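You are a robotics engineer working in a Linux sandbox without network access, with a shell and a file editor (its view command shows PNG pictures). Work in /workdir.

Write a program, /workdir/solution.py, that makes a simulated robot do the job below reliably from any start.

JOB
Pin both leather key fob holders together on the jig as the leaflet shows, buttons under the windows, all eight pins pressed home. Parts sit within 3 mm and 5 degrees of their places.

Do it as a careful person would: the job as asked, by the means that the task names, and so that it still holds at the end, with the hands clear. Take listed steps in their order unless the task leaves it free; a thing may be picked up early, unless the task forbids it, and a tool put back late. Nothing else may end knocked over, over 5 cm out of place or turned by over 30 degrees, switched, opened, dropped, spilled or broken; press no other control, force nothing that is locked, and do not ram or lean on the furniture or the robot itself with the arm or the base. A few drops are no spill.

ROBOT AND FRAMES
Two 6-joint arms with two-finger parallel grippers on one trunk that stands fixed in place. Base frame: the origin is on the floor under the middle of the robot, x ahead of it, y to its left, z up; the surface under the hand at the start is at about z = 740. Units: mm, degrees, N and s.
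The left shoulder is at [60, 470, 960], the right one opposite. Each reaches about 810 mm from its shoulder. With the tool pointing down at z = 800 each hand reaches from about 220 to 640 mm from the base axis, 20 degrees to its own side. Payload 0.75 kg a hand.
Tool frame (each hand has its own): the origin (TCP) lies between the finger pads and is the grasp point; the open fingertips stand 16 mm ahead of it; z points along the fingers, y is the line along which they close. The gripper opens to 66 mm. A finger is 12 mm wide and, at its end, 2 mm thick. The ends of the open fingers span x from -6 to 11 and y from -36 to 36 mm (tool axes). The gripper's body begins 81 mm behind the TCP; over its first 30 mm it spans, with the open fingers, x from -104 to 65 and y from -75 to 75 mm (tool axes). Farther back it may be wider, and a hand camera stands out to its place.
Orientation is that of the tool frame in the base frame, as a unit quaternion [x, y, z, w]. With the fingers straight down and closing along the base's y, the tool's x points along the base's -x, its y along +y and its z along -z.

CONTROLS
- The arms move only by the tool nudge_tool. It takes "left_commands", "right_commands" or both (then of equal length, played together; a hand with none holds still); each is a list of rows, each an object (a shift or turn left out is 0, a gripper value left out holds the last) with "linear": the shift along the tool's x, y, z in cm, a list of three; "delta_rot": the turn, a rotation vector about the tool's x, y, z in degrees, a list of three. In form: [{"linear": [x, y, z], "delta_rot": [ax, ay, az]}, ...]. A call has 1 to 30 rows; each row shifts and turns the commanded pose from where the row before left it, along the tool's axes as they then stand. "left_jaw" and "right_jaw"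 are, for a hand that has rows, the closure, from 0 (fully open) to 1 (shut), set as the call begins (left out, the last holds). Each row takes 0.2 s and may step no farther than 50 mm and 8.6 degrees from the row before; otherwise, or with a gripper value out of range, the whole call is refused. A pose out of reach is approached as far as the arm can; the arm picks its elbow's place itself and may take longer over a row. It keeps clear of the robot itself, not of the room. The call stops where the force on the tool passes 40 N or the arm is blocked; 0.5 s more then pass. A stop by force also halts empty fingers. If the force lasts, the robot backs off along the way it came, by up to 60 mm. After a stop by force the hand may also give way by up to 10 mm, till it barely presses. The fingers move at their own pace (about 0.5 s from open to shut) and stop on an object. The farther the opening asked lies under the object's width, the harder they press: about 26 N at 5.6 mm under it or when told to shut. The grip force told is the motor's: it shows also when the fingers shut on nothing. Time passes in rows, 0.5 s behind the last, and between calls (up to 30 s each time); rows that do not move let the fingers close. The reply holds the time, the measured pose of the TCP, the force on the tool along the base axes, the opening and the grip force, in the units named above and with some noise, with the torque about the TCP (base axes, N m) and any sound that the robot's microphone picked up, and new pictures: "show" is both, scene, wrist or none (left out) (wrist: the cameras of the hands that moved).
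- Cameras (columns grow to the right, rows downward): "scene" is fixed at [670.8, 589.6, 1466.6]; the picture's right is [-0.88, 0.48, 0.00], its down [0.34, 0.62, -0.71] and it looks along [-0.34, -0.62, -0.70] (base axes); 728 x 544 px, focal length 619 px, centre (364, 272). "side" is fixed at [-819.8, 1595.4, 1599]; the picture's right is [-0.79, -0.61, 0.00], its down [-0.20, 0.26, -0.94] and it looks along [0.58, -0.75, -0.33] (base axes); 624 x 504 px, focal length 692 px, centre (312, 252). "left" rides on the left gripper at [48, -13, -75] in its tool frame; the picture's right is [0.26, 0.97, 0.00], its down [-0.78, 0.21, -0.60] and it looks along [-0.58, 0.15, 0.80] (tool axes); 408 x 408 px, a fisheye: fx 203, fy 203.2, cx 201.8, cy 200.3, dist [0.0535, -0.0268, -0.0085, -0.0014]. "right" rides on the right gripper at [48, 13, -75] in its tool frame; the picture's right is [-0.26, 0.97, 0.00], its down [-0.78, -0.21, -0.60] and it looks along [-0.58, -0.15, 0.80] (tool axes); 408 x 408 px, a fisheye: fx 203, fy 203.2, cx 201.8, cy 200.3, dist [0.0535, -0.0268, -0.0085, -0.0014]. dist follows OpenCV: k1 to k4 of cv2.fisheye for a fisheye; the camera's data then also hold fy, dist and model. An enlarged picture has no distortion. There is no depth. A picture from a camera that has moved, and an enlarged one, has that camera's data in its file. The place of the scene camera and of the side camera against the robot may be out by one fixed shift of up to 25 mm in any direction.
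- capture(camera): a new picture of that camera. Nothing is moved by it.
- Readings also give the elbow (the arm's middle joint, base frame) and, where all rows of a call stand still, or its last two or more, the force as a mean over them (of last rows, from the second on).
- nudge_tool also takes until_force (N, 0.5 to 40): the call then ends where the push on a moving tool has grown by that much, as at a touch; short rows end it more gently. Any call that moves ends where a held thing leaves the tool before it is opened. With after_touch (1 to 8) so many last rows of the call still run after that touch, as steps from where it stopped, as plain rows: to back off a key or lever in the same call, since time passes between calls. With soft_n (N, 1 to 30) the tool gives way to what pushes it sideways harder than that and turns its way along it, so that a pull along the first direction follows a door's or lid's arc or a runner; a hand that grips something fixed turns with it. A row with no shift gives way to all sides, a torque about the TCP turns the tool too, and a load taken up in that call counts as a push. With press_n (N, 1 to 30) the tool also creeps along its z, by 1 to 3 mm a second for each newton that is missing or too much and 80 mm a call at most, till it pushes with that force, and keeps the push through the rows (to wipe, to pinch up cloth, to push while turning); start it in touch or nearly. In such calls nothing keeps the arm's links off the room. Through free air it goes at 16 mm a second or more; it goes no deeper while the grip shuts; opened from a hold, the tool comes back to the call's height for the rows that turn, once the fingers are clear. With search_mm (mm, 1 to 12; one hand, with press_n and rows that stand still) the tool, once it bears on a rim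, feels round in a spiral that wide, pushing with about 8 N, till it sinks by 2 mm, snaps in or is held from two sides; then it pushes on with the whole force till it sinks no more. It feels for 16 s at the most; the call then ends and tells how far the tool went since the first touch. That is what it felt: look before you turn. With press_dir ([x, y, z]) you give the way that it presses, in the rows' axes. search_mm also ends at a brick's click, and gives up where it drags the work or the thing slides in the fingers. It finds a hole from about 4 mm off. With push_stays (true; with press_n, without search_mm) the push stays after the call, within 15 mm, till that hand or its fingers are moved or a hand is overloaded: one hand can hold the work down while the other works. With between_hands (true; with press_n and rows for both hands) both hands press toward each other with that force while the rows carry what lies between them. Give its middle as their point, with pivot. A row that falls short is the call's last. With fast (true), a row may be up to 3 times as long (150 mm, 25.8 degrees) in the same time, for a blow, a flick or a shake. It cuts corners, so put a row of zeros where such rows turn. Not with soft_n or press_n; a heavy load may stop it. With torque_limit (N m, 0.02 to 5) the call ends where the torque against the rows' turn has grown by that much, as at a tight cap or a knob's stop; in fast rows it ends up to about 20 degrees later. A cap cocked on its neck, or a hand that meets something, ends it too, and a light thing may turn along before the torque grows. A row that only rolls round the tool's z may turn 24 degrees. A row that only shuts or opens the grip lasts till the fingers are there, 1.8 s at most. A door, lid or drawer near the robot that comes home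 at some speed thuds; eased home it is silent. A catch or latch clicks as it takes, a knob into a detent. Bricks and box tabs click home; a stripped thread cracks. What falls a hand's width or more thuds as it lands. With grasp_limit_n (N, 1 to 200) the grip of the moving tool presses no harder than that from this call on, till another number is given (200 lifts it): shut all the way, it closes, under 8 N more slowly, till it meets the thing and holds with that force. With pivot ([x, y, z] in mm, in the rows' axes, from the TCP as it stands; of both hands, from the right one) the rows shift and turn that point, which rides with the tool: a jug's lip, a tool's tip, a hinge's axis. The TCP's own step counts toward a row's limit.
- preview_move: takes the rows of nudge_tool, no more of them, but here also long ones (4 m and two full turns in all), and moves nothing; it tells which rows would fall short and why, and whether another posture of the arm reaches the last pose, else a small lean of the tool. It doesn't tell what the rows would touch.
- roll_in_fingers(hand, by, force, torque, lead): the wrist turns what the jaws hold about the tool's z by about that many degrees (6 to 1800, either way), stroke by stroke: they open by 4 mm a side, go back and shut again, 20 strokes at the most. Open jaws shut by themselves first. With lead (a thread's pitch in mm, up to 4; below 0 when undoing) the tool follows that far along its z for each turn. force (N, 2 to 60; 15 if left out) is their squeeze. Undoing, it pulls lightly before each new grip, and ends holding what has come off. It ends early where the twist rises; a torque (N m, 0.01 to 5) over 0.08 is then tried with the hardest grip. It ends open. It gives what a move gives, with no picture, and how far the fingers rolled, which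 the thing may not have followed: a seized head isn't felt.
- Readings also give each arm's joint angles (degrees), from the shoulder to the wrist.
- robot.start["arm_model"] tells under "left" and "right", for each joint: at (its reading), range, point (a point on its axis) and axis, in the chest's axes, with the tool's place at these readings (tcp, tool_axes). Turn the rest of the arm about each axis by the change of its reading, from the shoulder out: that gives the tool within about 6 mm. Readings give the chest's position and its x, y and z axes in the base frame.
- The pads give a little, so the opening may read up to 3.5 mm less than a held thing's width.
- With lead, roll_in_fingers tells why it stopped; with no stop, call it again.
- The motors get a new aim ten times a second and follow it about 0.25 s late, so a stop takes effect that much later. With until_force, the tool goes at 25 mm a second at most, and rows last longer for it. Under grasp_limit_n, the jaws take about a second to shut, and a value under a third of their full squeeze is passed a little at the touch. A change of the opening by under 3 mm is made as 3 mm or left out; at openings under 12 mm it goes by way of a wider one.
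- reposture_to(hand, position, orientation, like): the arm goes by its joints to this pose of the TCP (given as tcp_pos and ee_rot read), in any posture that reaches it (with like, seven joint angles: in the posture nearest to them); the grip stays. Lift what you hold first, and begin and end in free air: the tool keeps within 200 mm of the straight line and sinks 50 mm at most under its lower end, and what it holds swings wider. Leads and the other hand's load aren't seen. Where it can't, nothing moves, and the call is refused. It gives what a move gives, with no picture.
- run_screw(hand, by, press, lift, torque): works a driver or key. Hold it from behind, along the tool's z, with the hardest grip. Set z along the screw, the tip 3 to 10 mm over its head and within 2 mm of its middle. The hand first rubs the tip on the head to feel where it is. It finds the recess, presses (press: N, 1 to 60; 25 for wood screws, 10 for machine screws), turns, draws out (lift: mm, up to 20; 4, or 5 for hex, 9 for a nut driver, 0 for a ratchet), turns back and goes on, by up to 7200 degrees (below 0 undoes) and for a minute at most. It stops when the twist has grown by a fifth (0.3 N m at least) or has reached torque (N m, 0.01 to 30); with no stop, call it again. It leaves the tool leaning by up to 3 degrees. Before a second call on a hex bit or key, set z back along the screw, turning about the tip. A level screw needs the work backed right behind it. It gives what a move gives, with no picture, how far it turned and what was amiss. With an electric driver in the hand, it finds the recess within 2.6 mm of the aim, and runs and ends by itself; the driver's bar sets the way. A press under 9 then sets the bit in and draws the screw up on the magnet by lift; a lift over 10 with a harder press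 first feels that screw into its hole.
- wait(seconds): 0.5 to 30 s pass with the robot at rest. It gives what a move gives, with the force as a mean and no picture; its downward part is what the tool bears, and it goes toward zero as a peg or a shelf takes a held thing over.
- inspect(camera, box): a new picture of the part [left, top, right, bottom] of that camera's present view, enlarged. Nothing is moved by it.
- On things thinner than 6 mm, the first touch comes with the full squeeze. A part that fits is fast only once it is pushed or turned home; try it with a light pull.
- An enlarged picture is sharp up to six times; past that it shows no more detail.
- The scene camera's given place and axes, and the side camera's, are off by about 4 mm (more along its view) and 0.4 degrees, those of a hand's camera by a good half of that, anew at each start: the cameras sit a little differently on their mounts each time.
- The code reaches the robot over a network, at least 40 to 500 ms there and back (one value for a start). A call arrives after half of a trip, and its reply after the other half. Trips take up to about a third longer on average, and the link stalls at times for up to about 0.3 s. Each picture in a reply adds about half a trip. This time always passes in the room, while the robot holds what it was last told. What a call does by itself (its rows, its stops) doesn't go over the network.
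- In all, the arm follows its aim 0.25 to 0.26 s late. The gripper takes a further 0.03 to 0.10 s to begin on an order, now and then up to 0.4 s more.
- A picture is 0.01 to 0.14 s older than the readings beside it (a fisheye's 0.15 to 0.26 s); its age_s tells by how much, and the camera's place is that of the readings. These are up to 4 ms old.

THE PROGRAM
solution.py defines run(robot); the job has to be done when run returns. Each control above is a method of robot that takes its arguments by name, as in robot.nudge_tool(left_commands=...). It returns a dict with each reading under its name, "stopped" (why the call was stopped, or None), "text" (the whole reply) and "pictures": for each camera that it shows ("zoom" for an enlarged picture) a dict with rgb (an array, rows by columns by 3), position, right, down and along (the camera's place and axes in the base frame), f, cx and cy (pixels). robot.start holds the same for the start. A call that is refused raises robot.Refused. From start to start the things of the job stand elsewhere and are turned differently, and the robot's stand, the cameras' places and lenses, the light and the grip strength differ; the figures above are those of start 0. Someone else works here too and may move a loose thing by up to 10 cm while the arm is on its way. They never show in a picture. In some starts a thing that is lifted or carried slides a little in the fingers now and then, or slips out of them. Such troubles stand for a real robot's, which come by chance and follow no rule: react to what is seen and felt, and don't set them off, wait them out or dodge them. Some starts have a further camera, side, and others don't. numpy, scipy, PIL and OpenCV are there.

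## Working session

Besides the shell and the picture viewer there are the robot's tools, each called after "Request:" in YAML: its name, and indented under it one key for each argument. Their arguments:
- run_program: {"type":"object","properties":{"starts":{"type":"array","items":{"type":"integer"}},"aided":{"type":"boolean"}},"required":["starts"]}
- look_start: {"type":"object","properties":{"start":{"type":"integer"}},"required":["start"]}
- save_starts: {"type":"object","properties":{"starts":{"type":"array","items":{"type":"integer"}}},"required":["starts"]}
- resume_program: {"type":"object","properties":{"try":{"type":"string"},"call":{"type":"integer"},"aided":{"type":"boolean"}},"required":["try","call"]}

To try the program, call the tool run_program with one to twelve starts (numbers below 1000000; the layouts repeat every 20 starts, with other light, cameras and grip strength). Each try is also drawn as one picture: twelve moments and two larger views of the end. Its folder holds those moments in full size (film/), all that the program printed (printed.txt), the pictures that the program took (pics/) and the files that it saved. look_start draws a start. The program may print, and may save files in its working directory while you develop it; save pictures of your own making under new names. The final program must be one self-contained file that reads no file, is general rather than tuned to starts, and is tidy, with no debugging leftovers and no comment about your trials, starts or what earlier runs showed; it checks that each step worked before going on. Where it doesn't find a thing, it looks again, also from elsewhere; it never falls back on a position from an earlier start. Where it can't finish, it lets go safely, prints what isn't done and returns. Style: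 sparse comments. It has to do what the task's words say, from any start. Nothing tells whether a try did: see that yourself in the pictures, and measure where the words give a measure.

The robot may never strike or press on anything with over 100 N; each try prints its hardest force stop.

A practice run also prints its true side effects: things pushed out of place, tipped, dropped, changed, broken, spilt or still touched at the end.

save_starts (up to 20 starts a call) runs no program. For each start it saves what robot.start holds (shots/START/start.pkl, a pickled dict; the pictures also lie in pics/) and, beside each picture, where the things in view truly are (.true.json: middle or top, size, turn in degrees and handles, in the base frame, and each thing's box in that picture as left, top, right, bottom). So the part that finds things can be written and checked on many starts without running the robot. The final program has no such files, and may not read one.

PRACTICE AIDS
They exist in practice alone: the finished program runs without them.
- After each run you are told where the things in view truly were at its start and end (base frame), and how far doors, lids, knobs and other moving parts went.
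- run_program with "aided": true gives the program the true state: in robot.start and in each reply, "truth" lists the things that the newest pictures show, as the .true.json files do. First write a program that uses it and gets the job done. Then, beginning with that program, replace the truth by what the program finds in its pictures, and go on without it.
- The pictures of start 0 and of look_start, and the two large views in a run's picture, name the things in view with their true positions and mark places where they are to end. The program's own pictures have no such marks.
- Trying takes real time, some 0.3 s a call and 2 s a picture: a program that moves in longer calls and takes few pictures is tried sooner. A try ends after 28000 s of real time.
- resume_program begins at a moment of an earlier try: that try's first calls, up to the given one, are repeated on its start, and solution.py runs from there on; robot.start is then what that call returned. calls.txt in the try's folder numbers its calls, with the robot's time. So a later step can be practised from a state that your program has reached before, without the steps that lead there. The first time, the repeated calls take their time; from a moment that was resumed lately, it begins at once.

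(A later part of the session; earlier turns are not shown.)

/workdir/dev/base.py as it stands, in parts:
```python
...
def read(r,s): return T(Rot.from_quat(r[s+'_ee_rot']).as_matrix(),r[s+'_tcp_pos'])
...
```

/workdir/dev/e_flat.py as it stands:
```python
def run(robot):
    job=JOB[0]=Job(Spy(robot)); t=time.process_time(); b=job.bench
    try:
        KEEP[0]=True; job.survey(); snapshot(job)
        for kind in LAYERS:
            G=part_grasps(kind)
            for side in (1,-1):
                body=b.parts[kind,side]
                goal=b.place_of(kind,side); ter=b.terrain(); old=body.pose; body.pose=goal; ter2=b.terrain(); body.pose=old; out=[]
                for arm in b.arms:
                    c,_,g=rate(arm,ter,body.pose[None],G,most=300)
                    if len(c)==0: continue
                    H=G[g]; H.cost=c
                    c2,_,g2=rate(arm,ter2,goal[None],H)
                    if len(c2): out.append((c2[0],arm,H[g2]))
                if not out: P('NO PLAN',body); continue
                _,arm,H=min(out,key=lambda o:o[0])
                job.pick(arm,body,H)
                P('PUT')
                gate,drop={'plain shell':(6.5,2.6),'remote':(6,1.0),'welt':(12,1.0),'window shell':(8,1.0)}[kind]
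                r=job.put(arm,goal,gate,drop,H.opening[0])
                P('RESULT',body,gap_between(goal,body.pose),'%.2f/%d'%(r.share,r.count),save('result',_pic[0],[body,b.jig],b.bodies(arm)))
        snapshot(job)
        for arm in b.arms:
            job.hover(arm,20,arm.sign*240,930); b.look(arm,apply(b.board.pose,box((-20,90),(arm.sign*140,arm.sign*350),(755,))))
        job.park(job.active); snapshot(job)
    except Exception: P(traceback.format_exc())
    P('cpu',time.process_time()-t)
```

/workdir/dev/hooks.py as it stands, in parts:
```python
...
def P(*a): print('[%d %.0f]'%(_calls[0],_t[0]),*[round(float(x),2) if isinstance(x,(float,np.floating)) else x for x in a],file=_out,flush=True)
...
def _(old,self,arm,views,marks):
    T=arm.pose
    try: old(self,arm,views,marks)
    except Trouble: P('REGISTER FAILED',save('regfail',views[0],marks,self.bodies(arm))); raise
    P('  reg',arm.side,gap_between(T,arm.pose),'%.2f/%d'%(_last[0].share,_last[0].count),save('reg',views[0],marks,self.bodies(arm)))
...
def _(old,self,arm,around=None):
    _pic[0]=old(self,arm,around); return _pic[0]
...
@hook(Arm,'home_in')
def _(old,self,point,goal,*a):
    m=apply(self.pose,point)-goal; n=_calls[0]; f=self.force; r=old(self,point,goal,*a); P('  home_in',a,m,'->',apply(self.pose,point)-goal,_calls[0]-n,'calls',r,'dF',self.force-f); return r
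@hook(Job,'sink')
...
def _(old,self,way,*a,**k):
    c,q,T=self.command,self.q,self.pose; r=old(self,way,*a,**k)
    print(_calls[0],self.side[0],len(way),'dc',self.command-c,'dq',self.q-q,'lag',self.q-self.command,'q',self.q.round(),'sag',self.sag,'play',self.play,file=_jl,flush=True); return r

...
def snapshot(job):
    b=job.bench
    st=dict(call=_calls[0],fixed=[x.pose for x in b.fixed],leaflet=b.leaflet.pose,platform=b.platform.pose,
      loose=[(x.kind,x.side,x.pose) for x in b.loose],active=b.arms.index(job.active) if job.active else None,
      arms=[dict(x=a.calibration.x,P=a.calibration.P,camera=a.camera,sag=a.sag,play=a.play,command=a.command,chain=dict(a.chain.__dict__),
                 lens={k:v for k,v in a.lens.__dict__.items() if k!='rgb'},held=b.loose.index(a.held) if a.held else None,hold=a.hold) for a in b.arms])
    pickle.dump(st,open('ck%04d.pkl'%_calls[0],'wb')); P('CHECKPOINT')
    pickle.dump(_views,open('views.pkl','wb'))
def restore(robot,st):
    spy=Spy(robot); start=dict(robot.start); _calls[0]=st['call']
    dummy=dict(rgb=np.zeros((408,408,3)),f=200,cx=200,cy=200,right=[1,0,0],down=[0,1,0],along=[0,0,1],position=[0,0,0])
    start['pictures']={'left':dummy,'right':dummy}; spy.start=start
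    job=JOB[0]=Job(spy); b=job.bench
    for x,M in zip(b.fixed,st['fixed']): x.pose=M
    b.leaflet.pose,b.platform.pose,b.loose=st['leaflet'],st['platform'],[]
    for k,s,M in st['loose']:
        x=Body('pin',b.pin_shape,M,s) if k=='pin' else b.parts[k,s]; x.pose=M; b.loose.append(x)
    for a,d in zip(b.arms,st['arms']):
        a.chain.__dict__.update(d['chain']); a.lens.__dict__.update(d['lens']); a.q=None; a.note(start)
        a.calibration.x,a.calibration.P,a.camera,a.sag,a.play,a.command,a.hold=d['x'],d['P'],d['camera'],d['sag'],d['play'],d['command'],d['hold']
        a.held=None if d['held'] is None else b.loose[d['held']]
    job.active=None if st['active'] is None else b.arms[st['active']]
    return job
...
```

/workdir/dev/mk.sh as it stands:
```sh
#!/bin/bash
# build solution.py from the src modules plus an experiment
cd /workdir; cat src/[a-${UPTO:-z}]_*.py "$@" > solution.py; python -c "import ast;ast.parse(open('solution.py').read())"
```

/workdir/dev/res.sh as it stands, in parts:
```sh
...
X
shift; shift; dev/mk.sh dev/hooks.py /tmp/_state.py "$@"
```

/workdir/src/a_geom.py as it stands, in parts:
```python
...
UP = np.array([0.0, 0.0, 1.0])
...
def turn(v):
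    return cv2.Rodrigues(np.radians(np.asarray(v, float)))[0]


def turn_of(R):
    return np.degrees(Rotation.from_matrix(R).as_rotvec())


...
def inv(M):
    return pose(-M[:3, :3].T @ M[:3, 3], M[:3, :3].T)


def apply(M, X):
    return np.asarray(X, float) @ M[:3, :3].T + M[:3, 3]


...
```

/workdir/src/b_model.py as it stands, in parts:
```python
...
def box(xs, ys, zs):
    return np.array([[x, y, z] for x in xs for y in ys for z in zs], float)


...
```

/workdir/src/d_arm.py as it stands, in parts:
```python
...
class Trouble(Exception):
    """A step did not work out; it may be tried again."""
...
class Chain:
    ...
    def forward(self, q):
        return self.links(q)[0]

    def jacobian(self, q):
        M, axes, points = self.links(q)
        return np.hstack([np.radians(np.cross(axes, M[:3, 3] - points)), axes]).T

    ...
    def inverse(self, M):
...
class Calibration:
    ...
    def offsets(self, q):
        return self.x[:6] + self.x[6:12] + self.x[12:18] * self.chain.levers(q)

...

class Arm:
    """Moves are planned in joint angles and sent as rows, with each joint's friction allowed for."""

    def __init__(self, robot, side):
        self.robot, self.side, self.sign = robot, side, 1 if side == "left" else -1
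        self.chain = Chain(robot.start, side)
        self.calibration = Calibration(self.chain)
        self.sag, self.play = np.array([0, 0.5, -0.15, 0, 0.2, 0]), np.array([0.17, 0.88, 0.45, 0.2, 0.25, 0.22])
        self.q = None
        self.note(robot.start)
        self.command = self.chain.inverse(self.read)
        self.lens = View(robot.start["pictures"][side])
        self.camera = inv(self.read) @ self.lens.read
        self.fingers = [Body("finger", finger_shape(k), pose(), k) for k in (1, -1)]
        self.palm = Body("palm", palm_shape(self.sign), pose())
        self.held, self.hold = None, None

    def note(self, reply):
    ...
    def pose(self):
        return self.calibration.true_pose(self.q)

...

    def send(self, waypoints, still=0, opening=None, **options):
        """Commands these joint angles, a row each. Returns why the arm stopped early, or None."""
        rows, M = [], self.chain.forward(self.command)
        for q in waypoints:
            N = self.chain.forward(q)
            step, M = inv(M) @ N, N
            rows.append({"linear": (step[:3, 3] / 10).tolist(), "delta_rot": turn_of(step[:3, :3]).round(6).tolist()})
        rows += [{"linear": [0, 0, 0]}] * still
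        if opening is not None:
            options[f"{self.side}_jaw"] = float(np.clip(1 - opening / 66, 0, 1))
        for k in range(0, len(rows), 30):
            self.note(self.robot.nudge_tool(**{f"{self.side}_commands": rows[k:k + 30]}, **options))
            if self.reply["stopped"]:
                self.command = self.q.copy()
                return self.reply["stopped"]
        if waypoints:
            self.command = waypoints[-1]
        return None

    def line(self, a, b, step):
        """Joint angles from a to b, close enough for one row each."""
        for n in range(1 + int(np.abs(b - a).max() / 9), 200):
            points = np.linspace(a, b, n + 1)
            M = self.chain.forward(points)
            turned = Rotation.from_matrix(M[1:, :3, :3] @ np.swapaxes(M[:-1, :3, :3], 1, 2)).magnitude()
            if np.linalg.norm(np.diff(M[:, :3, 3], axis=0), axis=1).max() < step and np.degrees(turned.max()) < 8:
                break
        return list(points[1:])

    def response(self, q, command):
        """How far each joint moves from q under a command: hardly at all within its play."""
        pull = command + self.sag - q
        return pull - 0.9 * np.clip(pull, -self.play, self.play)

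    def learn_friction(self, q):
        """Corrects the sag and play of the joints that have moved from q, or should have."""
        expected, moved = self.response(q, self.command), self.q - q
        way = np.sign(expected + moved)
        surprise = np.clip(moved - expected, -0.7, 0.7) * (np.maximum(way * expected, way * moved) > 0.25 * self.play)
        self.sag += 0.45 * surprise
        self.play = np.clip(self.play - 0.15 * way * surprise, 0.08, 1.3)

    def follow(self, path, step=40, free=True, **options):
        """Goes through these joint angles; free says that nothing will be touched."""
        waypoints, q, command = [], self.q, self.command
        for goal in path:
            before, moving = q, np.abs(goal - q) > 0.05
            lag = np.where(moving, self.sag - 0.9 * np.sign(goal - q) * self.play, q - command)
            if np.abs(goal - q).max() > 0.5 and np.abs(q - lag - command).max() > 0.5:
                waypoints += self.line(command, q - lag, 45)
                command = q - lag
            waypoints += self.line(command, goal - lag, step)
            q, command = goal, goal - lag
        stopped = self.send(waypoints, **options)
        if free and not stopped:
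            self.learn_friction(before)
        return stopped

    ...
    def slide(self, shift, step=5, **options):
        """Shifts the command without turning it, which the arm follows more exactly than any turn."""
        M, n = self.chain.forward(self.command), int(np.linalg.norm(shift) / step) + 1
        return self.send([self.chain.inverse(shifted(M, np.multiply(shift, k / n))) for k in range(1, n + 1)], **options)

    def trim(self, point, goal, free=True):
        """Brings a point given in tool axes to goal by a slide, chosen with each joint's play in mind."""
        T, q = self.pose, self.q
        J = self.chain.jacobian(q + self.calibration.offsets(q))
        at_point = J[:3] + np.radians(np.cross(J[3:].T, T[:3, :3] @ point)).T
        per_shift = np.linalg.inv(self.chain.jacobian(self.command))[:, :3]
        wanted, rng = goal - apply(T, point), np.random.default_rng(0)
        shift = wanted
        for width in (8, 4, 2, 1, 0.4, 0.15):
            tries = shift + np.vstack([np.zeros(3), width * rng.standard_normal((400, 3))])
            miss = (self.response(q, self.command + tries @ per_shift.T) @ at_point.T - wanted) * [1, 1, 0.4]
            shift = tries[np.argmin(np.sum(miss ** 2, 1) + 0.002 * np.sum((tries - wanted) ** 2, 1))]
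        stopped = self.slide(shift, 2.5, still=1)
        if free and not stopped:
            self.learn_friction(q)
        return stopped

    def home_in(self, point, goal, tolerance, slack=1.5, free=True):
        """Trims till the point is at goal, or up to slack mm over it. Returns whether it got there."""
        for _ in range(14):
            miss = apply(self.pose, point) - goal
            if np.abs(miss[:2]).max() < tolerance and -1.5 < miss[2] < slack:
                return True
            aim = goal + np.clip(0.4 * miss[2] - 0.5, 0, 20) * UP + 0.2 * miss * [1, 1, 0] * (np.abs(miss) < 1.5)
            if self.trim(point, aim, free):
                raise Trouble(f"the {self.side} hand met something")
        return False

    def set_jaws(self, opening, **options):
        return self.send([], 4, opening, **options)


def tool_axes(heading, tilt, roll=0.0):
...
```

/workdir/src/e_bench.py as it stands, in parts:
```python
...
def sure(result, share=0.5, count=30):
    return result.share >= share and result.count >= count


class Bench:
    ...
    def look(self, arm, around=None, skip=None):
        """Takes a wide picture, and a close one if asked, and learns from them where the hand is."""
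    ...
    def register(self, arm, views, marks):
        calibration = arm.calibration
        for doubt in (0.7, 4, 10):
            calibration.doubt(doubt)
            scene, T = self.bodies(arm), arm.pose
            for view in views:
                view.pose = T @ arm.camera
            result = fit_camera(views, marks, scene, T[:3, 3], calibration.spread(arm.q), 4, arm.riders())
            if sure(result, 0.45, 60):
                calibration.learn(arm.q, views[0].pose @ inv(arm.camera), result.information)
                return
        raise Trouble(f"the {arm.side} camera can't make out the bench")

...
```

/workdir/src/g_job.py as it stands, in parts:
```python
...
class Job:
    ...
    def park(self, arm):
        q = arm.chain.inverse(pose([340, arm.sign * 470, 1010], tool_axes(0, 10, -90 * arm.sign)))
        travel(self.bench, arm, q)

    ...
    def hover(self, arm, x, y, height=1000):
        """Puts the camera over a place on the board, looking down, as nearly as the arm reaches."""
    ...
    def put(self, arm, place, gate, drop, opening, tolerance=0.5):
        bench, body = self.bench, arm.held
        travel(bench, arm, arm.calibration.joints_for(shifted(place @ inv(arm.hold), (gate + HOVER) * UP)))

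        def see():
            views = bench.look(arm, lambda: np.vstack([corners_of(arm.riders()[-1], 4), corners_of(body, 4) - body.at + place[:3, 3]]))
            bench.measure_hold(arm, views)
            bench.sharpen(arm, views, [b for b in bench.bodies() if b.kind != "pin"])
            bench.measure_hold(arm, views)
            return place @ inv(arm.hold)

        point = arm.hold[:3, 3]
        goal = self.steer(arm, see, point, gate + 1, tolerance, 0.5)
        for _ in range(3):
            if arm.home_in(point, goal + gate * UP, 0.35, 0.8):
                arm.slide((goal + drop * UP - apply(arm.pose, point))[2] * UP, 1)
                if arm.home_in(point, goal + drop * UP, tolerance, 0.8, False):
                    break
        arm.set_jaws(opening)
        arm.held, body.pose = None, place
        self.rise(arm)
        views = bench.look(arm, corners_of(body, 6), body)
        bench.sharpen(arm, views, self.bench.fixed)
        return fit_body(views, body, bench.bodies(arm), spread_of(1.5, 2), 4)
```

```bash
cd /workdir && python - <<'E'
s=open('src/d_arm.py').read()
a=s.index('class Arm:')
friction='''class Friction:
    """Each joint rests a little off its command (sag), and follows it only beyond a dead band (play)."""
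    SCATTER = np.array([0.05, 0.07, 0.11, 0.06, 0.06, 0.06])

    def __init__(self):
        self.sag, self.play = np.array([0, 0.5, -0.15, 0, 0.1, 0]), np.array([0.17, 0.88, 0.45, 0.15, 0.16, 0.15])
        self.P = np.tile(np.diag([3.0, 0.7]) ** 2, (6, 1, 1))

    def response(self, q, command):
        pull = command + self.sag - q
        return pull - 0.95 * np.clip(pull, -self.play, self.play)

    def lag(self, way):
        return self.sag - 0.95 * way * self.play

    def age(self, travel, turned):
        self.P[:, 0, 0] += min(0.002 + 0.03 * travel, 4) + 4 * turned
        self.P[:, 1, 1] += min(0.0005 + 0.002 * travel, 0.05)

    def learn(self, q, command, moved, scatter=1):
        """Corrects the joints that have moved from q, or should have."""
        expected = self.response(q, command)
        way = np.sign(expected + moved)
        telling = np.maximum(way * expected, way * moved) > 0.05 * self.play + 0.7 * self.SCATTER
        H = np.column_stack([np.ones(6), -way]) * telling[:, None]
        PH = np.einsum("jab,jb->ja", self.P, H)
        gain = PH / (np.sum(PH * H, 1) + scatter ** 2)[:, None]
        change = gain * np.clip(moved - expected, -0.8, 0.8)[:, None]
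        self.sag, self.play = self.sag + change[:, 0], np.clip(self.play + change[:, 1], 0.05, 1.3)
        self.P -= gain[:, :, None] * PH[:, None]


'''
s=s[:a]+friction+s[a:]
s=s.replace('''        self.sag, self.play = np.array([0, 0.5, -0.15, 0, 0.2, 0]), np.array([0.17, 0.88, 0.45, 0.2, 0.25, 0.22])
''','''        self.friction = Friction()
''')
a=s.index('    def send(self'); b=s.index('    def line(self')
s=s[:a]+'''    def send(self, waypoints, still=0, opening=None, **options):
        """Commands these joint angles, a row each. Returns why the arm stopped early, or None."""
        rows, M = [], self.chain.forward(self.command)
        for q in waypoints:
            step = inv(M) @ self.chain.forward(q)
            shift, turned = step[:3, 3].round(1), turn_of(step[:3, :3]).round(2)
            rows.append({"linear": (shift / 10).tolist(), "delta_rot": turned.tolist()})
            M = M @ pose(shift, turn(turned))
        command = self.chain.inverse(M)
        self.friction.age(np.abs(command - self.command).sum(), any(any(row["delta_rot"]) for row in rows))
        rows += [{"linear": [0, 0, 0]}] * still
        if opening is not None:
            options[f"{self.side}_jaw"] = float(np.clip(1 - opening / 66, 0, 1))
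        for k in range(0, len(rows), 30):
            self.note(self.robot.nudge_tool(**{f"{self.side}_commands": rows[k:k + 30]}, **options))
            if self.reply["stopped"]:
                self.command = self.q.copy()
                return self.reply["stopped"]
        self.command = command
        return None

'''+s[b:]
a=s.index('    def response(self, q, command):\n        """How far'); b=s.index('    def follow(self')
s=s[:a]+s[b:]
s=s.replace("lag = np.where(moving, self.sag - 0.9 * np.sign(goal - q) * self.play, q - command)","lag = np.where(moving, self.friction.lag(np.sign(goal - q)), q - command)")
s=s.replace("            self.learn_friction(before)","            self.friction.learn(before, self.command, self.q - before, 2)")
a=s.index('    def trim(self'); b=s.index('    def set_jaws(self')
s=s[:a]+'''    def trim(self, point, goal, free=True):
        """Brings a point given in tool axes to goal by the slide that is expected to miss least.

        The arm's aim scatters, so a joint that is right already is best kept well inside its play.
        """
        T, q = self.pose, self.q
        J = self.chain.jacobian(q + self.calibration.offsets(q))
        at_point = J[:3] + np.radians(np.cross(J[3:].T, T[:3, :3] @ point)).T
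        per_shift = np.linalg.inv(self.chain.jacobian(self.command))[:, :3]
        wanted, rng = goal - apply(T, point), np.random.default_rng(0)
        shift, scatter = wanted, 0.5 * np.vstack([box((-1, 1), (-1, 1), (-1, 1)), 1.7 * np.eye(3), -1.7 * np.eye(3)])
        for width in (8, 4, 2, 1, 0.4, 0.15):
            tries = shift + np.vstack([np.zeros(3), width * rng.standard_normal((250, 3))])
            moved = self.friction.response(q, self.command + (tries[:, None] + scatter) @ per_shift.T)
            miss = (moved @ at_point.T - wanted) * [1, 1, 0.35]
            shift = tries[np.argmin(np.sum(miss ** 2, 2).mean(1) + 0.0005 * np.sum((tries - wanted) ** 2, 1))]
        stopped = self.slide(shift, 2.5, still=1)
        if free and not stopped:
            self.friction.learn(q, self.command, self.q - q)
        return stopped

    def home_in(self, point, goal, tolerance, slack=1.5, free=True, tries=14):
        """Trims till the point is at goal, or up to slack mm over it. Returns whether it got there."""
        for n in range(tries + 1):
            miss = apply(self.pose, point) - goal
            if np.abs(miss[:2]).max() < tolerance and -1.5 < miss[2] < slack:
                return True
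            if n < tries and self.trim(point, goal + np.clip(0.35 * miss[2] - 0.5, 0, 20) * UP, free):
                raise Trouble(f"the {self.side} hand met something")
        return False

'''+s[b:]
open('src/d_arm.py','w').write(s)
s=open('dev/hooks.py').read()
s=s.replace("'sag',self.sag,'play',self.play","'sag',self.friction.sag,'play',self.friction.play,'p',self.pose[:3,3]-T[:3,3]")
s=s.replace("sag=a.sag,play=a.play,","friction=dict(a.friction.__dict__),").replace("a.camera,a.sag,a.play,a.command,a.hold=d['x'],d['P'],d['camera'],d['sag'],d['play'],d['command'],d['hold']","a.camera,a.command,a.hold=d['x'],d['P'],d['camera'],d['command'],d['hold']; a.friction.__dict__.update(d['friction'])")
s=s.replace("def _(old,self,point,goal,*a):\n    m=apply(self.pose,point)-goal; n=_calls[0]; f=self.force; r=old(self,point,goal,*a)","def _(old,self,point,goal,*a,**k):\n    m=apply(self.pose,point)-goal; n=_calls[0]; f=self.force; r=old(self,point,goal,*a,**k)")
open('dev/hooks.py','w').write(s)
s=open('src/g_job.py').read()
s=s.replace('''            if arm.home_in(point, goal + gate * UP, 0.35, 0.8):
                arm.slide((goal + drop * UP - apply(arm.pose, point))[2] * UP, 1)
                if arm.home_in(point, goal + drop * UP, tolerance, 0.8, False):
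                    break''','''            arm.home_in(point, goal + gate * UP, 0.3, 0.8)
            if arm.home_in(point, goal + drop * UP, 1.2, 0.8, False, 5):
                break''')
open('src/g_job.py','w').write(s)
s=open('src/e_bench.py').read()
s=s.replace("if sure(result, 0.45, 60):\n                calibration.learn(arm.q, views[0]","if sure(result, 0.45, 60) or sure(result, 0.8, 30):\n                calibration.learn(arm.q, views[0]")
open('src/e_bench.py','w').write(s)
s=open('dev/e_flat.py').read()
s=s.replace("'plain shell':(6.5,2.6),'remote':(6,1.0),'welt':(12,1.0),'window shell':(8,1.0)","'plain shell':(5.5,1.0),'remote':(7,0.8),'welt':(11,0.8),'window shell':(8,0.8)")
s=s.replace("""        for arm in b.arms:
            job.hover(arm,20,arm.sign*240,930); b.look(arm,apply(b.board.pose,box((-20,90),(arm.sign*140,arm.sign*350),(755,))))
        job.park(job.active); snapshot(job)
""","").replace("KEEP[0]=True; ","")
open('dev/e_flat.py','w').write(s)
E
grep -n "gate,drop=" dev/e_flat.py; dev/mk.sh dev/hooks.py dev/e_flat.py
```

```text
20:                gate,drop={'plain shell':(5.5,1.0),'remote':(7,0.8),'welt':(11,0.8),'window shell':(8,0.8)}[kind]
```

Request:
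run_program:
  starts: [1,3,4]
  aided: true

```text
start 1: the program ran to its end; ended at 803 s after 562 calls; force stops 0; side effects: none; picture: runs/026_start1/film.png
truly, at the start (base frame, mm): plain shell middle [505.0, 120.0, 763.0], turned 0.0 degrees; car remote middle [407.0, 118.0, 761.0], turned 128.0 degrees; ring welt middle [488.0, 208.0, 761.0], turned 0.0 degrees; window shell middle [505.0, 296.0, 765.0], turned 0.0 degrees; plain shell middle [505.0, -190.0, 763.0], turned 0.0 degrees; car remote middle [370.0, -185.0, 761.0], turned 0.0 degrees; ring welt middle [489.0, -278.0, 761.0], turned 0.0 degrees; window shell middle [505.0, -366.0, 765.0], turned 0.0 degrees; stitching pin middle [325.0, -29.0, 758.0], turned 43.0 degrees; stitching pin middle [295.0, -31.0, 746.0], turned 76.0 degrees; stitching pin middle [377.0, 297.0, 758.0], turned -39.0 degrees; stitching pin middle [321.0, 257.0, 758.0], turned -34.0 degrees; stitching pin middle [350.0, -106.0, 758.0], turned 59.0 degrees; stitching pin middle [347.0, -221.0, 758.0], turned 72.0 degrees; stitching pin middle [377.0, -224.0, 758.0], turned 66.0 degrees; stitching pin middle [295.0, -311.0, 750.0], turned -36.0 degrees
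truly, at the end (base frame, mm): plain shell middle [461.0, 21.0, 783.0], turned 0.0 degrees; car remote middle [461.0, 22.0, 791.0], turned 0.0 degrees; ring welt middle [444.0, 22.0, 790.0], turned 0.0 degrees; window shell middle [461.0, 22.0, 798.0], turned 0.0 degrees; plain shell middle [461.0, -91.0, 783.0], turned 1.0 degrees; car remote middle [460.0, -90.0, 791.0], turned 0.0 degrees; ring welt middle [444.0, -90.0, 790.0], turned 0.0 degrees; window shell middle [461.0, -91.0, 798.0], turned 0.0 degrees; stitching pin middle [325.0, -29.0, 758.0], turned 43.0 degrees; stitching pin middle [295.0, -31.0, 746.0], turned 76.0 degrees; stitching pin middle [377.0, 297.0, 758.0], turned -39.0 degrees; stitching pin middle [321.0, 257.0, 758.0], turned -34.0 degrees; stitching pin middle [350.0, -106.0, 758.0], turned 59.0 degrees; stitching pin middle [347.0, -221.0, 758.0], turned 72.0 degrees; stitching pin middle [377.0, -224.0, 758.0], turned 66.0 degrees; stitching pin middle [295.0, -310.0, 750.0], turned -41.0 degrees

start 3: the program ran to its end; ended at 782 s after 538 calls; force stops 0; side effects: none; picture: runs/026_start3/film.png
truly, at the start (base frame, mm): plain shell middle [505.0, 120.0, 763.0], turned 0.0 degrees; car remote middle [390.0, 112.0, 761.0], turned -15.0 degrees; ring welt middle [489.0, 208.0, 761.0], turned 0.0 degrees; window shell middle [505.0, 296.0, 765.0], turned 0.0 degrees; plain shell middle [505.0, -190.0, 763.0], turned 0.0 degrees; car remote middle [345.0, -66.0, 761.0], turned -119.0 degrees; ring welt middle [489.0, -278.0, 761.0], turned 0.0 degrees; window shell middle [505.0, -366.0, 765.0], turned 0.0 degrees; stitching pin middle [343.0, 354.0, 751.0], turned 85.0 degrees; stitching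 pin middle [411.0, 328.0, 758.0], turned 5.0 degrees; stitching pin middle [283.0, 203.0, 746.0], turned -121.0 degrees; stitching pin middle [403.0, 279.0, 758.0], turned -73.0 degrees; stitching pin middle [599.0, -203.0, 746.0], turned -76.0 degrees; stitching pin middle [617.0, -331.0, 746.0], turned -178.0 degrees; stitching pin middle [387.0, -206.0, 758.0], turned 77.0 degrees; stitching pin middle [422.0, -405.0, 758.0], turned -29.0 degrees
truly, at the end (base frame, mm): plain shell middle [461.0, 21.0, 783.0], turned 0.0 degrees; car remote middle [390.0, 112.0, 761.0], turned -15.0 degrees; ring welt middle [445.0, 21.0, 790.0], turned 0.0 degrees; window shell middle [461.0, 21.0, 798.0], turned 0.0 degrees; plain shell middle [461.0, -91.0, 783.0], turned 0.0 degrees; car remote middle [461.0, -91.0, 791.0], turned 0.0 degrees; ring welt middle [445.0, -91.0, 790.0], turned 0.0 degrees; window shell middle [462.0, -91.0, 798.0], turned 0.0 degrees; stitching pin middle [342.0, 354.0, 751.0], turned 122.0 degrees; stitching pin middle [411.0, 328.0, 758.0], turned 5.0 degrees; stitching pin middle [283.0, 203.0, 746.0], turned -121.0 degrees; stitching pin middle [403.0, 279.0, 758.0], turned -73.0 degrees; stitching pin middle [599.0, -203.0, 746.0], turned -76.0 degrees; stitching pin middle [617.0, -331.0, 746.0], turned -178.0 degrees; stitching pin middle [387.0, -206.0, 758.0], turned 77.0 degrees; stitching pin middle [422.0, -405.0, 758.0], turned -29.0 degrees

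start 4: the program ran to its end; ended at 501 s after 389 calls; force stops 0; side effects: none; picture: runs/026_start4/film.png
truly, at the start (base frame, mm): plain shell middle [505.0, 120.0, 763.0], turned 0.0 degrees; car remote middle [421.0, 118.0, 761.0], turned -105.0 degrees; ring welt middle [489.0, 208.0, 761.0], turned 0.0 degrees; window shell middle [505.0, 296.0, 765.0], turned 0.0 degrees; plain shell middle [505.0, -190.0, 763.0], turned 0.0 degrees; car remote middle [396.0, -197.0, 761.0], turned 78.0 degrees; ring welt middle [489.0, -278.0, 761.0], turned 0.0 degrees; window shell middle [505.0, -366.0, 765.0], turned 0.0 degrees; stitching pin middle [334.0, -116.0, 758.0], turned -129.0 degrees; stitching pin middle [399.0, 266.0, 758.0], turned 81.0 degrees; stitching pin middle [301.0, 59.0, 751.0], turned 131.0 degrees; stitching pin middle [603.0, 246.0, 760.0], turned 17.0 degrees; stitching pin middle [570.0, -318.0, 758.0], turned 86.0 degrees; stitching pin middle [370.0, -297.0, 758.0], turned -84.0 degrees; stitching pin middle [394.0, -254.0, 758.0], turned 108.0 degrees; stitching pin middle [320.0, -163.0, 758.0], turned -172.0 degrees
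truly, at the end (base frame, mm): plain shell middle [461.0, 21.0, 783.0], turned 0.0 degrees; car remote middle [421.0, 118.0, 761.0], turned -105.0 degrees; ring welt middle [443.0, 22.0, 790.0], turned 0.0 degrees; window shell middle [461.0, 21.0, 798.0], turned 0.0 degrees; plain shell middle [461.0, -91.0, 783.0], turned 0.0 degrees; car remote middle [396.0, -197.0, 761.0], turned 78.0 degrees; ring welt middle [445.0, -90.0, 790.0], turned 0.0 degrees; window shell middle [461.0, -91.0, 798.0], turned -1.0 degrees; stitching pin middle [335.0, -117.0, 758.0], turned -49.0 degrees; stitching pin middle [401.0, 266.0, 758.0], turned 18.0 degrees; stitching pin middle [301.0, 59.0, 751.0], turned 130.0 degrees; stitching pin middle [603.0, 246.0, 760.0], turned 17.0 degrees; stitching pin middle [572.0, -318.0, 758.0], turned 19.0 degrees; stitching pin middle [372.0, -297.0, 758.0], turned -14.0 degrees; stitching pin middle [395.0, -253.0, 758.0], turned 41.0 degrees; stitching pin middle [320.0, -161.0, 758.0], turned 103.0 degrees
```

```bash
cd /workdir && for s in 1 3 4; do echo == $s; grep -E 'CHECK|RESULT|NO PLAN|!!|cpu|Trace|Error|Trouble|home_in \((0.3|1.2, 0.8)' runs/026_start$s/dbg.txt | sed 's/  */ /g; s/home_in//; s/o[0-9]*_result.jpg//; s/ calls//' | cut -c1-130; done
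```

```text
== 1
[56 84] CHECKPOINT
[97 146]  (0.3, 0.8) [0.07 0.33 1.18] -> [-0.01 0.19 0.77] 6 True dF [0.05 0.52 0.03]
[102 153]  (1.2, 0.8, False, 5) [-0.01 0.19 5.27] -> [-0.16 0.12 2.3 ] 5 False dF [-0.81 0.58 -0.1 ]
[106 158]  (0.3, 0.8) [-0.16 0.12 -2.2 ] -> [ 0.13 -0. -1.5 ] 4 True dF [ 0.8 -1.6 -1. ]
[111 164]  (1.2, 0.8, False, 5) [ 0.13 -0. 3. ] -> [-0.07 0.06 2.87] 5 False dF [ 0. -1.3 0.4]
[115 169]  (0.3, 0.8) [-0.07 0.06 -1.63] -> [-0.07 0.12 -0.84] 4 True dF [-0.6 3.1 -0.4]
[120 175]  (1.2, 0.8, False, 5) [-0.07 0.12 3.66] -> [ 0.02 -0.41 0.86] 5 False dF [-0.2 1.1 0.7]
[125 179] RESULT tan plain shell [-0.09 0.12 -0.14 0.6 0.15 -0.01] 0.95/534 
[165 240]  (0.3, 0.8) [-0.67 -0.91 0.39] -> [-0.05 0.22 0.32] 3 True dF [ 1.91 0.99 -2.23]
[170 247]  (1.2, 0.8, False, 5) [-0.05 0.22 4.82] -> [0.11 0.53 2.46] 5 False dF [-3.2 -3.2 0.8]
[184 263]  (0.3, 0.8) [ 0.11 0.53 -2.04] -> [-0.08 -0.21 -1.61] 14 False dF [3.2 3.5 0.4]
[189 270]  (1.2, 0.8, False, 5) [-0.08 -0.21 2.89] -> [1.3 0.91 2.13] 5 False dF [-0.5 0.2 2.8]
[200 284]  (0.3, 0.8) [ 1.3 0.91 -2.37] -> [-0.01 -0.02 -1.47] 11 True dF [-1.15 -1. -3.58]
[205 291]  (1.2, 0.8, False, 5) [-0.01 -0.02 3.03] -> [0.2 0.07 2.31] 5 False dF [-0.15 0. -0.22]
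[210 296] RESULT green plain shell [ 0.55 -0.17 -0.01 -0.35 0.01 0.56] 0.98/549 
[235 340]  (0.3, 0.8) [-0.58 0.74 0.54] -> [-0.18 0.09 0.36] 1 True dF [-3.47 3.58 0.43]
[240 346]  (1.2, 0.8, False, 5) [-0.18 0.09 6.56] -> [ 0.27 -0.26 1.61] 5 False dF [0.8 0.1 0. ]
[250 359]  (0.3, 0.8) [ 0.27 -0.26 -4.59] -> [ 0.08 0.18 -0.36] 10 True dF [-1.6 0.9 -1.7]
[251 361]  (1.2, 0.8, False, 5) [0.08 0.18 5.84] -> [-0.76 0.51 -0.18] 1 True dF [ 4.9 -5.1 1.4]
[256 366] RESULT black remote [-0.65 0.93 -0.39 0.32 0.08 -0.31] 0.93/333 
[298 430]  (0.3, 0.8) [0.54 0.16 1.54] -> [ 0.21 -0.06 0.73] 1 True dF [ 1.04 -0.21 -0.15]
[300 432]  (1.2, 0.8, False, 5) [ 0.21 -0.06 6.93] -> [ 0.08 -0.05 -0.38] 2 True dF [-4.2 -3.5 -0.9]
[305 437] RESULT blue remote [ 0.36 -0.72 -0.47 -0.73 -0.69 -0.05] 0.99/350 
[369 525]  (0.3, 0.8) [ 0.18 -0.14 3.04] -> [-0.07 -0.25 2.4 ] 14 False dF [ 0. 0.5 -0.63]
[374 532]  (1.2, 0.8, False, 5) [-0.07 -0.25 12.6 ] -> [-0.57 0.5 2.4 ] 5 False dF [-0.7 0.7 0. ]
[380 542]  (0.3, 0.8) [-0.57 0.5 -7.8 ] -> [-0.19 -0.21 -1.49] 6 True dF [ 1.6 -3.4 0.1]
[382 545]  (1.2, 0.8, False, 5) [-0.19 -0.21 8.71] -> [-1.14 1.01 -0.38] 2 True dF [ 2.1 -0.8 1.2]
[387 549] RESULT brown welt [-1.12 1.14 0.08 0.27 -0.43 -0.06] 0.86/427 
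[428 612]  (0.3, 0.8) [ 0.14 -0.75 1.24] -> [-0.28 0.25 0.7 ] 9 True dF [-3. -1.93 1.15]
[430 616]  (1.2, 0.8, False, 5) [-0.28 0.25 10.9 ] -> [-0.34 0.38 0.78] 2 True dF [-1.4 -3.9 0.4]
[435 620] RESULT brown welt [-0.15 0.23 -0.05 -0.04 -0. 0.25] 0.73/401 
[479 688]  (0.3, 0.8) [0.52 0.52 2.03] -> [-0.01 0.16 0.71] 9 True dF [ 0.95 -3.21 -0.4 ]
[484 694]  (1.2, 0.8, False, 5) [-0.01 0.16 7.91] -> [0.07 0.02 0.88] 5 False dF [-3.1 6.5 2.5]
[487 699]  (0.3, 0.8) [ 0.07 0.02 -6.32] -> [-0.03 -0.01 -0.31] 3 True dF [ 1.6 -2.5 -2.4]
[492 705]  (1.2, 0.8, False, 5) [-0.03 -0.01 6.89] -> [0.26 0.1 0.86] 5 False dF [1.1 0.3 0.6]
[495 710]  (0.3, 0.8) [ 0.26 0.1 -6.34] -> [ 0.18 -0.13 0.6 ] 3 True dF [ 2. -3.8 -0.8]
[498 715]  (1.2, 0.8, False, 5) [ 0.18 -0.13 7.8 ] -> [0.44 0.38 0.27] 3 True dF [-1.8 1.2 -0.9]
[503 719] RESULT tan window shell [ 0.6 0.71 0.43 0.22 -0.49 0.23] 0.94/474 
[555 795]  (0.3, 0.8) [-0.52 0.25 1.94] -> [-0.17 0.09 -0.38] 8 True dF [0.78 1.59 0.75]
[557 798]  (1.2, 0.8, False, 5) [-0.17 0.09 6.82] -> [ 0.03 -0.28 0.42] 2 True dF [-0.7 -1.3 -1.3]
[562 802] RESULT green window shell [ 0.17 -0.38 0.39 -0.28 -0.35 0.04] 0.94/470 
[562 802] CHECKPOINT
[562 802] cpu 29.45
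== 3
[94 156] CHECKPOINT
[122 193]  (0.3, 0.8) [ 0.37 -0.38 1.25] -> [-0.19 0.02 0.73] 4 True dF [-0.86 0.84 1.53]
[127 200]  (1.2, 0.8, False, 5) [-0.19 0.02 5.23] -> [ 0.27 -0.59 2.15] 5 False dF [ 0.8 -1.5 4. ]
[132 207]  (0.3, 0.8) [ 0.27 -0.59 -2.35] -> [-0.29 -0.1 -1.47] 5 True dF [-1.7 2.6 -5.1]
[137 213]  (1.2, 0.8, False, 5) [-0.29 -0.1 3.03] -> [-0.27 -0.66 1.52] 5 False dF [ 1.7 -1.4 0.8]
[138 215]  (0.3, 0.8) [-0.27 -0.66 -2.98] -> [ 0.25 -0.19 0.42] 1 True dF [-1.6 2.5 -1.4]
[143 222]  (1.2, 0.8, False, 5) [ 0.25 -0.19 4.92] -> [ 0.45 -0.67 2.53] 5 False dF [ 3.2 -5.2 0.7]
[148 226] RESULT tan plain shell [ 0.68 0.02 2.04 0.58 -2.5 -0.07] 0.88/508 
[192 293]  (0.3, 0.8) [0.28 0.42 2.61] -> [ 0.2 -0.15 0.69] 12 True dF [3.33 2.53 0.63]
[197 300]  (1.2, 0.8, False, 5) [ 0.2 -0.15 5.19] -> [ 0.33 -0.02 0.96] 5 False dF [-4.2 -4.5 1.2]
[199 304]  (0.3, 0.8) [ 0.33 -0.02 -3.54] -> [-0.16 -0.02 0.57] 2 True dF [ 2. 3.3 -2.9]
[204 310]  (1.2, 0.8, False, 5) [-0.16 -0.02 5.07] -> [0.09 0.27 1.95] 5 False dF [-0.9 -0.4 2.6]
[209 318]  (0.3, 0.8) [ 0.09 0.27 -2.55] -> [ 0.08 -0.26 0.14] 5 True dF [ 1.5 0.7 -2. ]
[214 324]  (1.2, 0.8, False, 5) [ 0.08 -0.26 4.64] -> [ 0.18 -0.1 1.21] 5 False dF [-2.7 -3.5 2.1]
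[219 328] RESULT green plain shell [ 0.14 -0.05 -0.4 -0.2 0.03 -0.16] 0.91/518 
[219 328] NO PLAN black remote
[269 395]  (0.3, 0.8) [-0.12 0.3 2.26] -> [-0.4 0.29 0.63] 14 False dF [-1.87 -2.21 -1.02]
[271 398]  (1.2, 0.8, False, 5) [-0.4 0.29 6.83] -> [-0.55 0.63 0.07] 2 True dF [-3.2 -2.4 1.9]
[276 403] RESULT blue remote [-0.35 0.64 -0.03 -0.09 -0.42 -0.08] 0.85/304 
[324 474]  (0.3, 0.8) [-0.13 0.25 2.54] -> [0.39 0.46 0.26] 14 False dF [-2.07 3.87 1.2 ]
[327 478]  (1.2, 0.8, False, 5) [ 0.39 0.46 10.46] -> [-0.07 0.15 0.54] 3 True dF [-3.4 4.1 1.2]
[332 483] RESULT brown welt [ 0.28 0.78 -0.14 0.13 -0.25 0.17] 0.77/398 
[362 534]  (0.3, 0.8) [-0.3 -0.03 1.5 ] -> [-0.24 -0.03 -0.02] 5 True dF [ 2.59 3.71 -0.02]
[367 540]  (1.2, 0.8, False, 5) [-0.24 -0.03 10.18] -> [-0.04 0.33 1.19] 5 False dF [ 1.58 1.86 -1.62]
[379 557]  (0.3, 0.8) [-0.04 0.33 -9.01] -> [0.01 0.01 0.71] 12 True dF [1.2 1.2 0.8]
[384 564]  (1.2, 0.8, False, 5) [ 0.01 0.01 10.91] -> [ 0.29 -0.17 1.95] 5 False dF [-5.3 -6.6 0.9]
[386 568]  (0.3, 0.8) [ 0.29 -0.17 -8.25] -> [ 0.27 0.07 -0.02] 2 True dF [ 3.7 4.5 -3.8]
[391 577]  (1.2, 0.8, False, 5) [ 0.27 0.07 10.18] -> [0.04 0.22 2.04] 5 False dF [1.4 2. 3.1]
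[396 581] RESULT brown welt [ 0.56 -0.05 0.14 -0.12 -0.39 -0.49] 0.83/408 
[442 650]  (0.3, 0.8) [0.33 0.03 2.45] -> [-0.09 0.14 1.61] 14 False dF [ 0.27 -0.73 -0.25]
[447 656]  (1.2, 0.8, False, 5) [-0.09 0.14 8.81] -> [0.06 0.38 0.75] 5 True dF [-1.2 2.5 1.5]
[452 661] RESULT tan window shell [ 0.32 0.88 0.37 0.52 -0.17 0.12] 0.95/432 
[490 722]  (0.3, 0.8) [-0.52 -0.75 2.38] -> [-0.29 -0.24 0.16] 1 True dF [-5.64 -7.23 1.29]
[495 728]  (1.2, 0.8, False, 5) [-0.29 -0.24 7.36] -> [ 0.02 -0.13 1.04] 5 False dF [ 2.7 3.1 -0.7]
[509 745]  (0.3, 0.8) [ 0.02 -0.13 -6.16] -> [0.21 0.1 1.61] 14 False dF [ 3.9 4.8 -1.4]
[514 752]  (1.2, 0.8, False, 5) [0.21 0.1 8.81] -> [ 0.66 -0.26 1.54] 5 False dF [-5.1 -6.5 1.4]
[528 770]  (0.3, 0.8) [ 0.66 -0.26 -5.66] -> [-0.02 -0.06 2.29] 14 False dF [ 4.4 5.5 -0.4]
[533 777]  (1.2, 0.8, False, 5) [-0.02 -0.06 9.49] -> [ 0.55 -0.13 1.64] 5 False dF [-3.8 -4.3 1.2]
[538 781] RESULT green window shell [ 1.07 -0.12 0.64 -0.38 -0.43 -0.19] 0.92/449 
[538 781] CHECKPOINT
[538 781] cpu 32.21
== 4
[71 94] CHECKPOINT
[100 136]  (0.3, 0.8) [-0.23 0.46 -0.03] -> [-0.22 0.22 -0.23] 1 True dF [-0.86 -0.06 0.48]
[105 141]  (1.2, 0.8, False, 5) [-0.22 0.22 4.27] -> [ 0.62 -0.61 2.22] 5 False dF [0. 1. 3.4]
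[109 146]  (0.3, 0.8) [ 0.62 -0.61 -2.28] -> [ 0.01 -0.23 -0.23] 4 True dF [ 2.4 -2.1 -4.3]
[114 151]  (1.2, 0.8, False, 5) [ 0.01 -0.23 4.27] -> [-0.13 -0.34 1.73] 5 False dF [-3.8 5.4 0.3]
[128 166]  (0.3, 0.8) [-0.13 -0.34 -2.77] -> [-0.06 -0.11 2.19] 14 False dF [ 2.5 -6.1 -1. ]
[133 172]  (1.2, 0.8, False, 5) [-0.06 -0.11 6.69] -> [-0.52 -0.48 1.44] 5 False dF [-2.72 4.14 2.68]
[138 176] RESULT tan plain shell [-0.5 0.58 1.98 0.44 3.07 0.22] 0.89/525 
[192 244]  (0.3, 0.8) [0.77 0.55 1.8 ] -> [0.03 0.09 3.3 ] 14 False dF [ 2.67 5.24 -1.66]
[197 250]  (1.2, 0.8, False, 5) [0.03 0.09 7.8 ] -> [0.71 0.58 2.26] 5 False dF [-3. -5.8 2.9]
[201 255]  (0.3, 0.8) [ 0.71 0.58 -2.24] -> [-0.06 -0.03 -1.05] 4 True dF [ 2.5 3.6 -2.9]
[206 261]  (1.2, 0.8, False, 5) [-0.06 -0.03 3.45] -> [0.22 0.33 2.35] 5 False dF [ 2. 2.6 -1.2]
[220 275]  (0.3, 0.8) [ 0.22 0.33 -2.15] -> [-0.06 -0.15 -1.58] 14 False dF [-2.7 -2.7 2.1]
[225 280]  (1.2, 0.8, False, 5) [-0.06 -0.15 2.92] -> [0.6 0.59 2.4 ] 5 False dF [1.5 0.3 0.2]
[230 284] RESULT green plain shell [0.41 0.41 2.11 3.9 0.01 0.14] 0.94/546 
[230 284] NO PLAN black remote
[230 284] NO PLAN blue remote
[267 336]  (0.3, 0.8) [-0.3 0.12 -0.29] -> [ 0.2 -0.13 -0.86] 2 True dF [-0.57 0.72 -0.94]
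[268 338]  (1.2, 0.8, False, 5) [ 0.2 -0.13 9.34] -> [-0.76 1.16 0.62] 1 True dF [ 0.8 -0.7 0.5]
[273 342] RESULT brown welt [-1.02 1.45 -0.19 -0.02 -0.27 -0.46] 0.76/414 
[304 388]  (0.3, 0.8) [-0.35 -0.24 1.66] -> [ 0.05 0.24 -0.3 ] 6 True dF [-0.29 -0.35 -1.52]
[307 393]  (1.2, 0.8, False, 5) [0.05 0.24 9.9 ] -> [0.82 0.87 0.74] 3 True dF [-2.25 -2.92 1.4 ]
[312 396] RESULT brown welt [ 1.07 0.86 0.18 -0.08 -0.11 -0.27] 0.78/400 
[343 443]  (0.3, 0.8) [-0.32 0.75 2.2 ] -> [-0.14 0.04 0.08] 1 True dF [-4.99 5.95 0.12]
[347 448]  (1.2, 0.8, False, 5) [-0.14 0.04 7.28] -> [-0.05 -0.29 0.72] 4 True dF [ 4.3 -5.2 -0.1]
[352 452] RESULT tan window shell [ 0.11 0.08 0.3 0.43 -0.23 -0.16] 0.90/406 
[379 491]  (0.3, 0.8) [-1.01 0.27 0.73] -> [ 0.16 -0.18 0.03] 1 True dF [3.3 4. 0.73]
[384 496]  (1.2, 0.8, False, 5) [ 0.16 -0.18 7.23] -> [ 0.19 -0.37 0.41] 5 True dF [ 1.3 -0.2 -1.5]
[389 500] RESULT green window shell [ 0.01 -0.36 0.3 0.35 0.32 -0.64] 0.79/382 
[389 500] CHECKPOINT
[389 500] cpu 35.06
```

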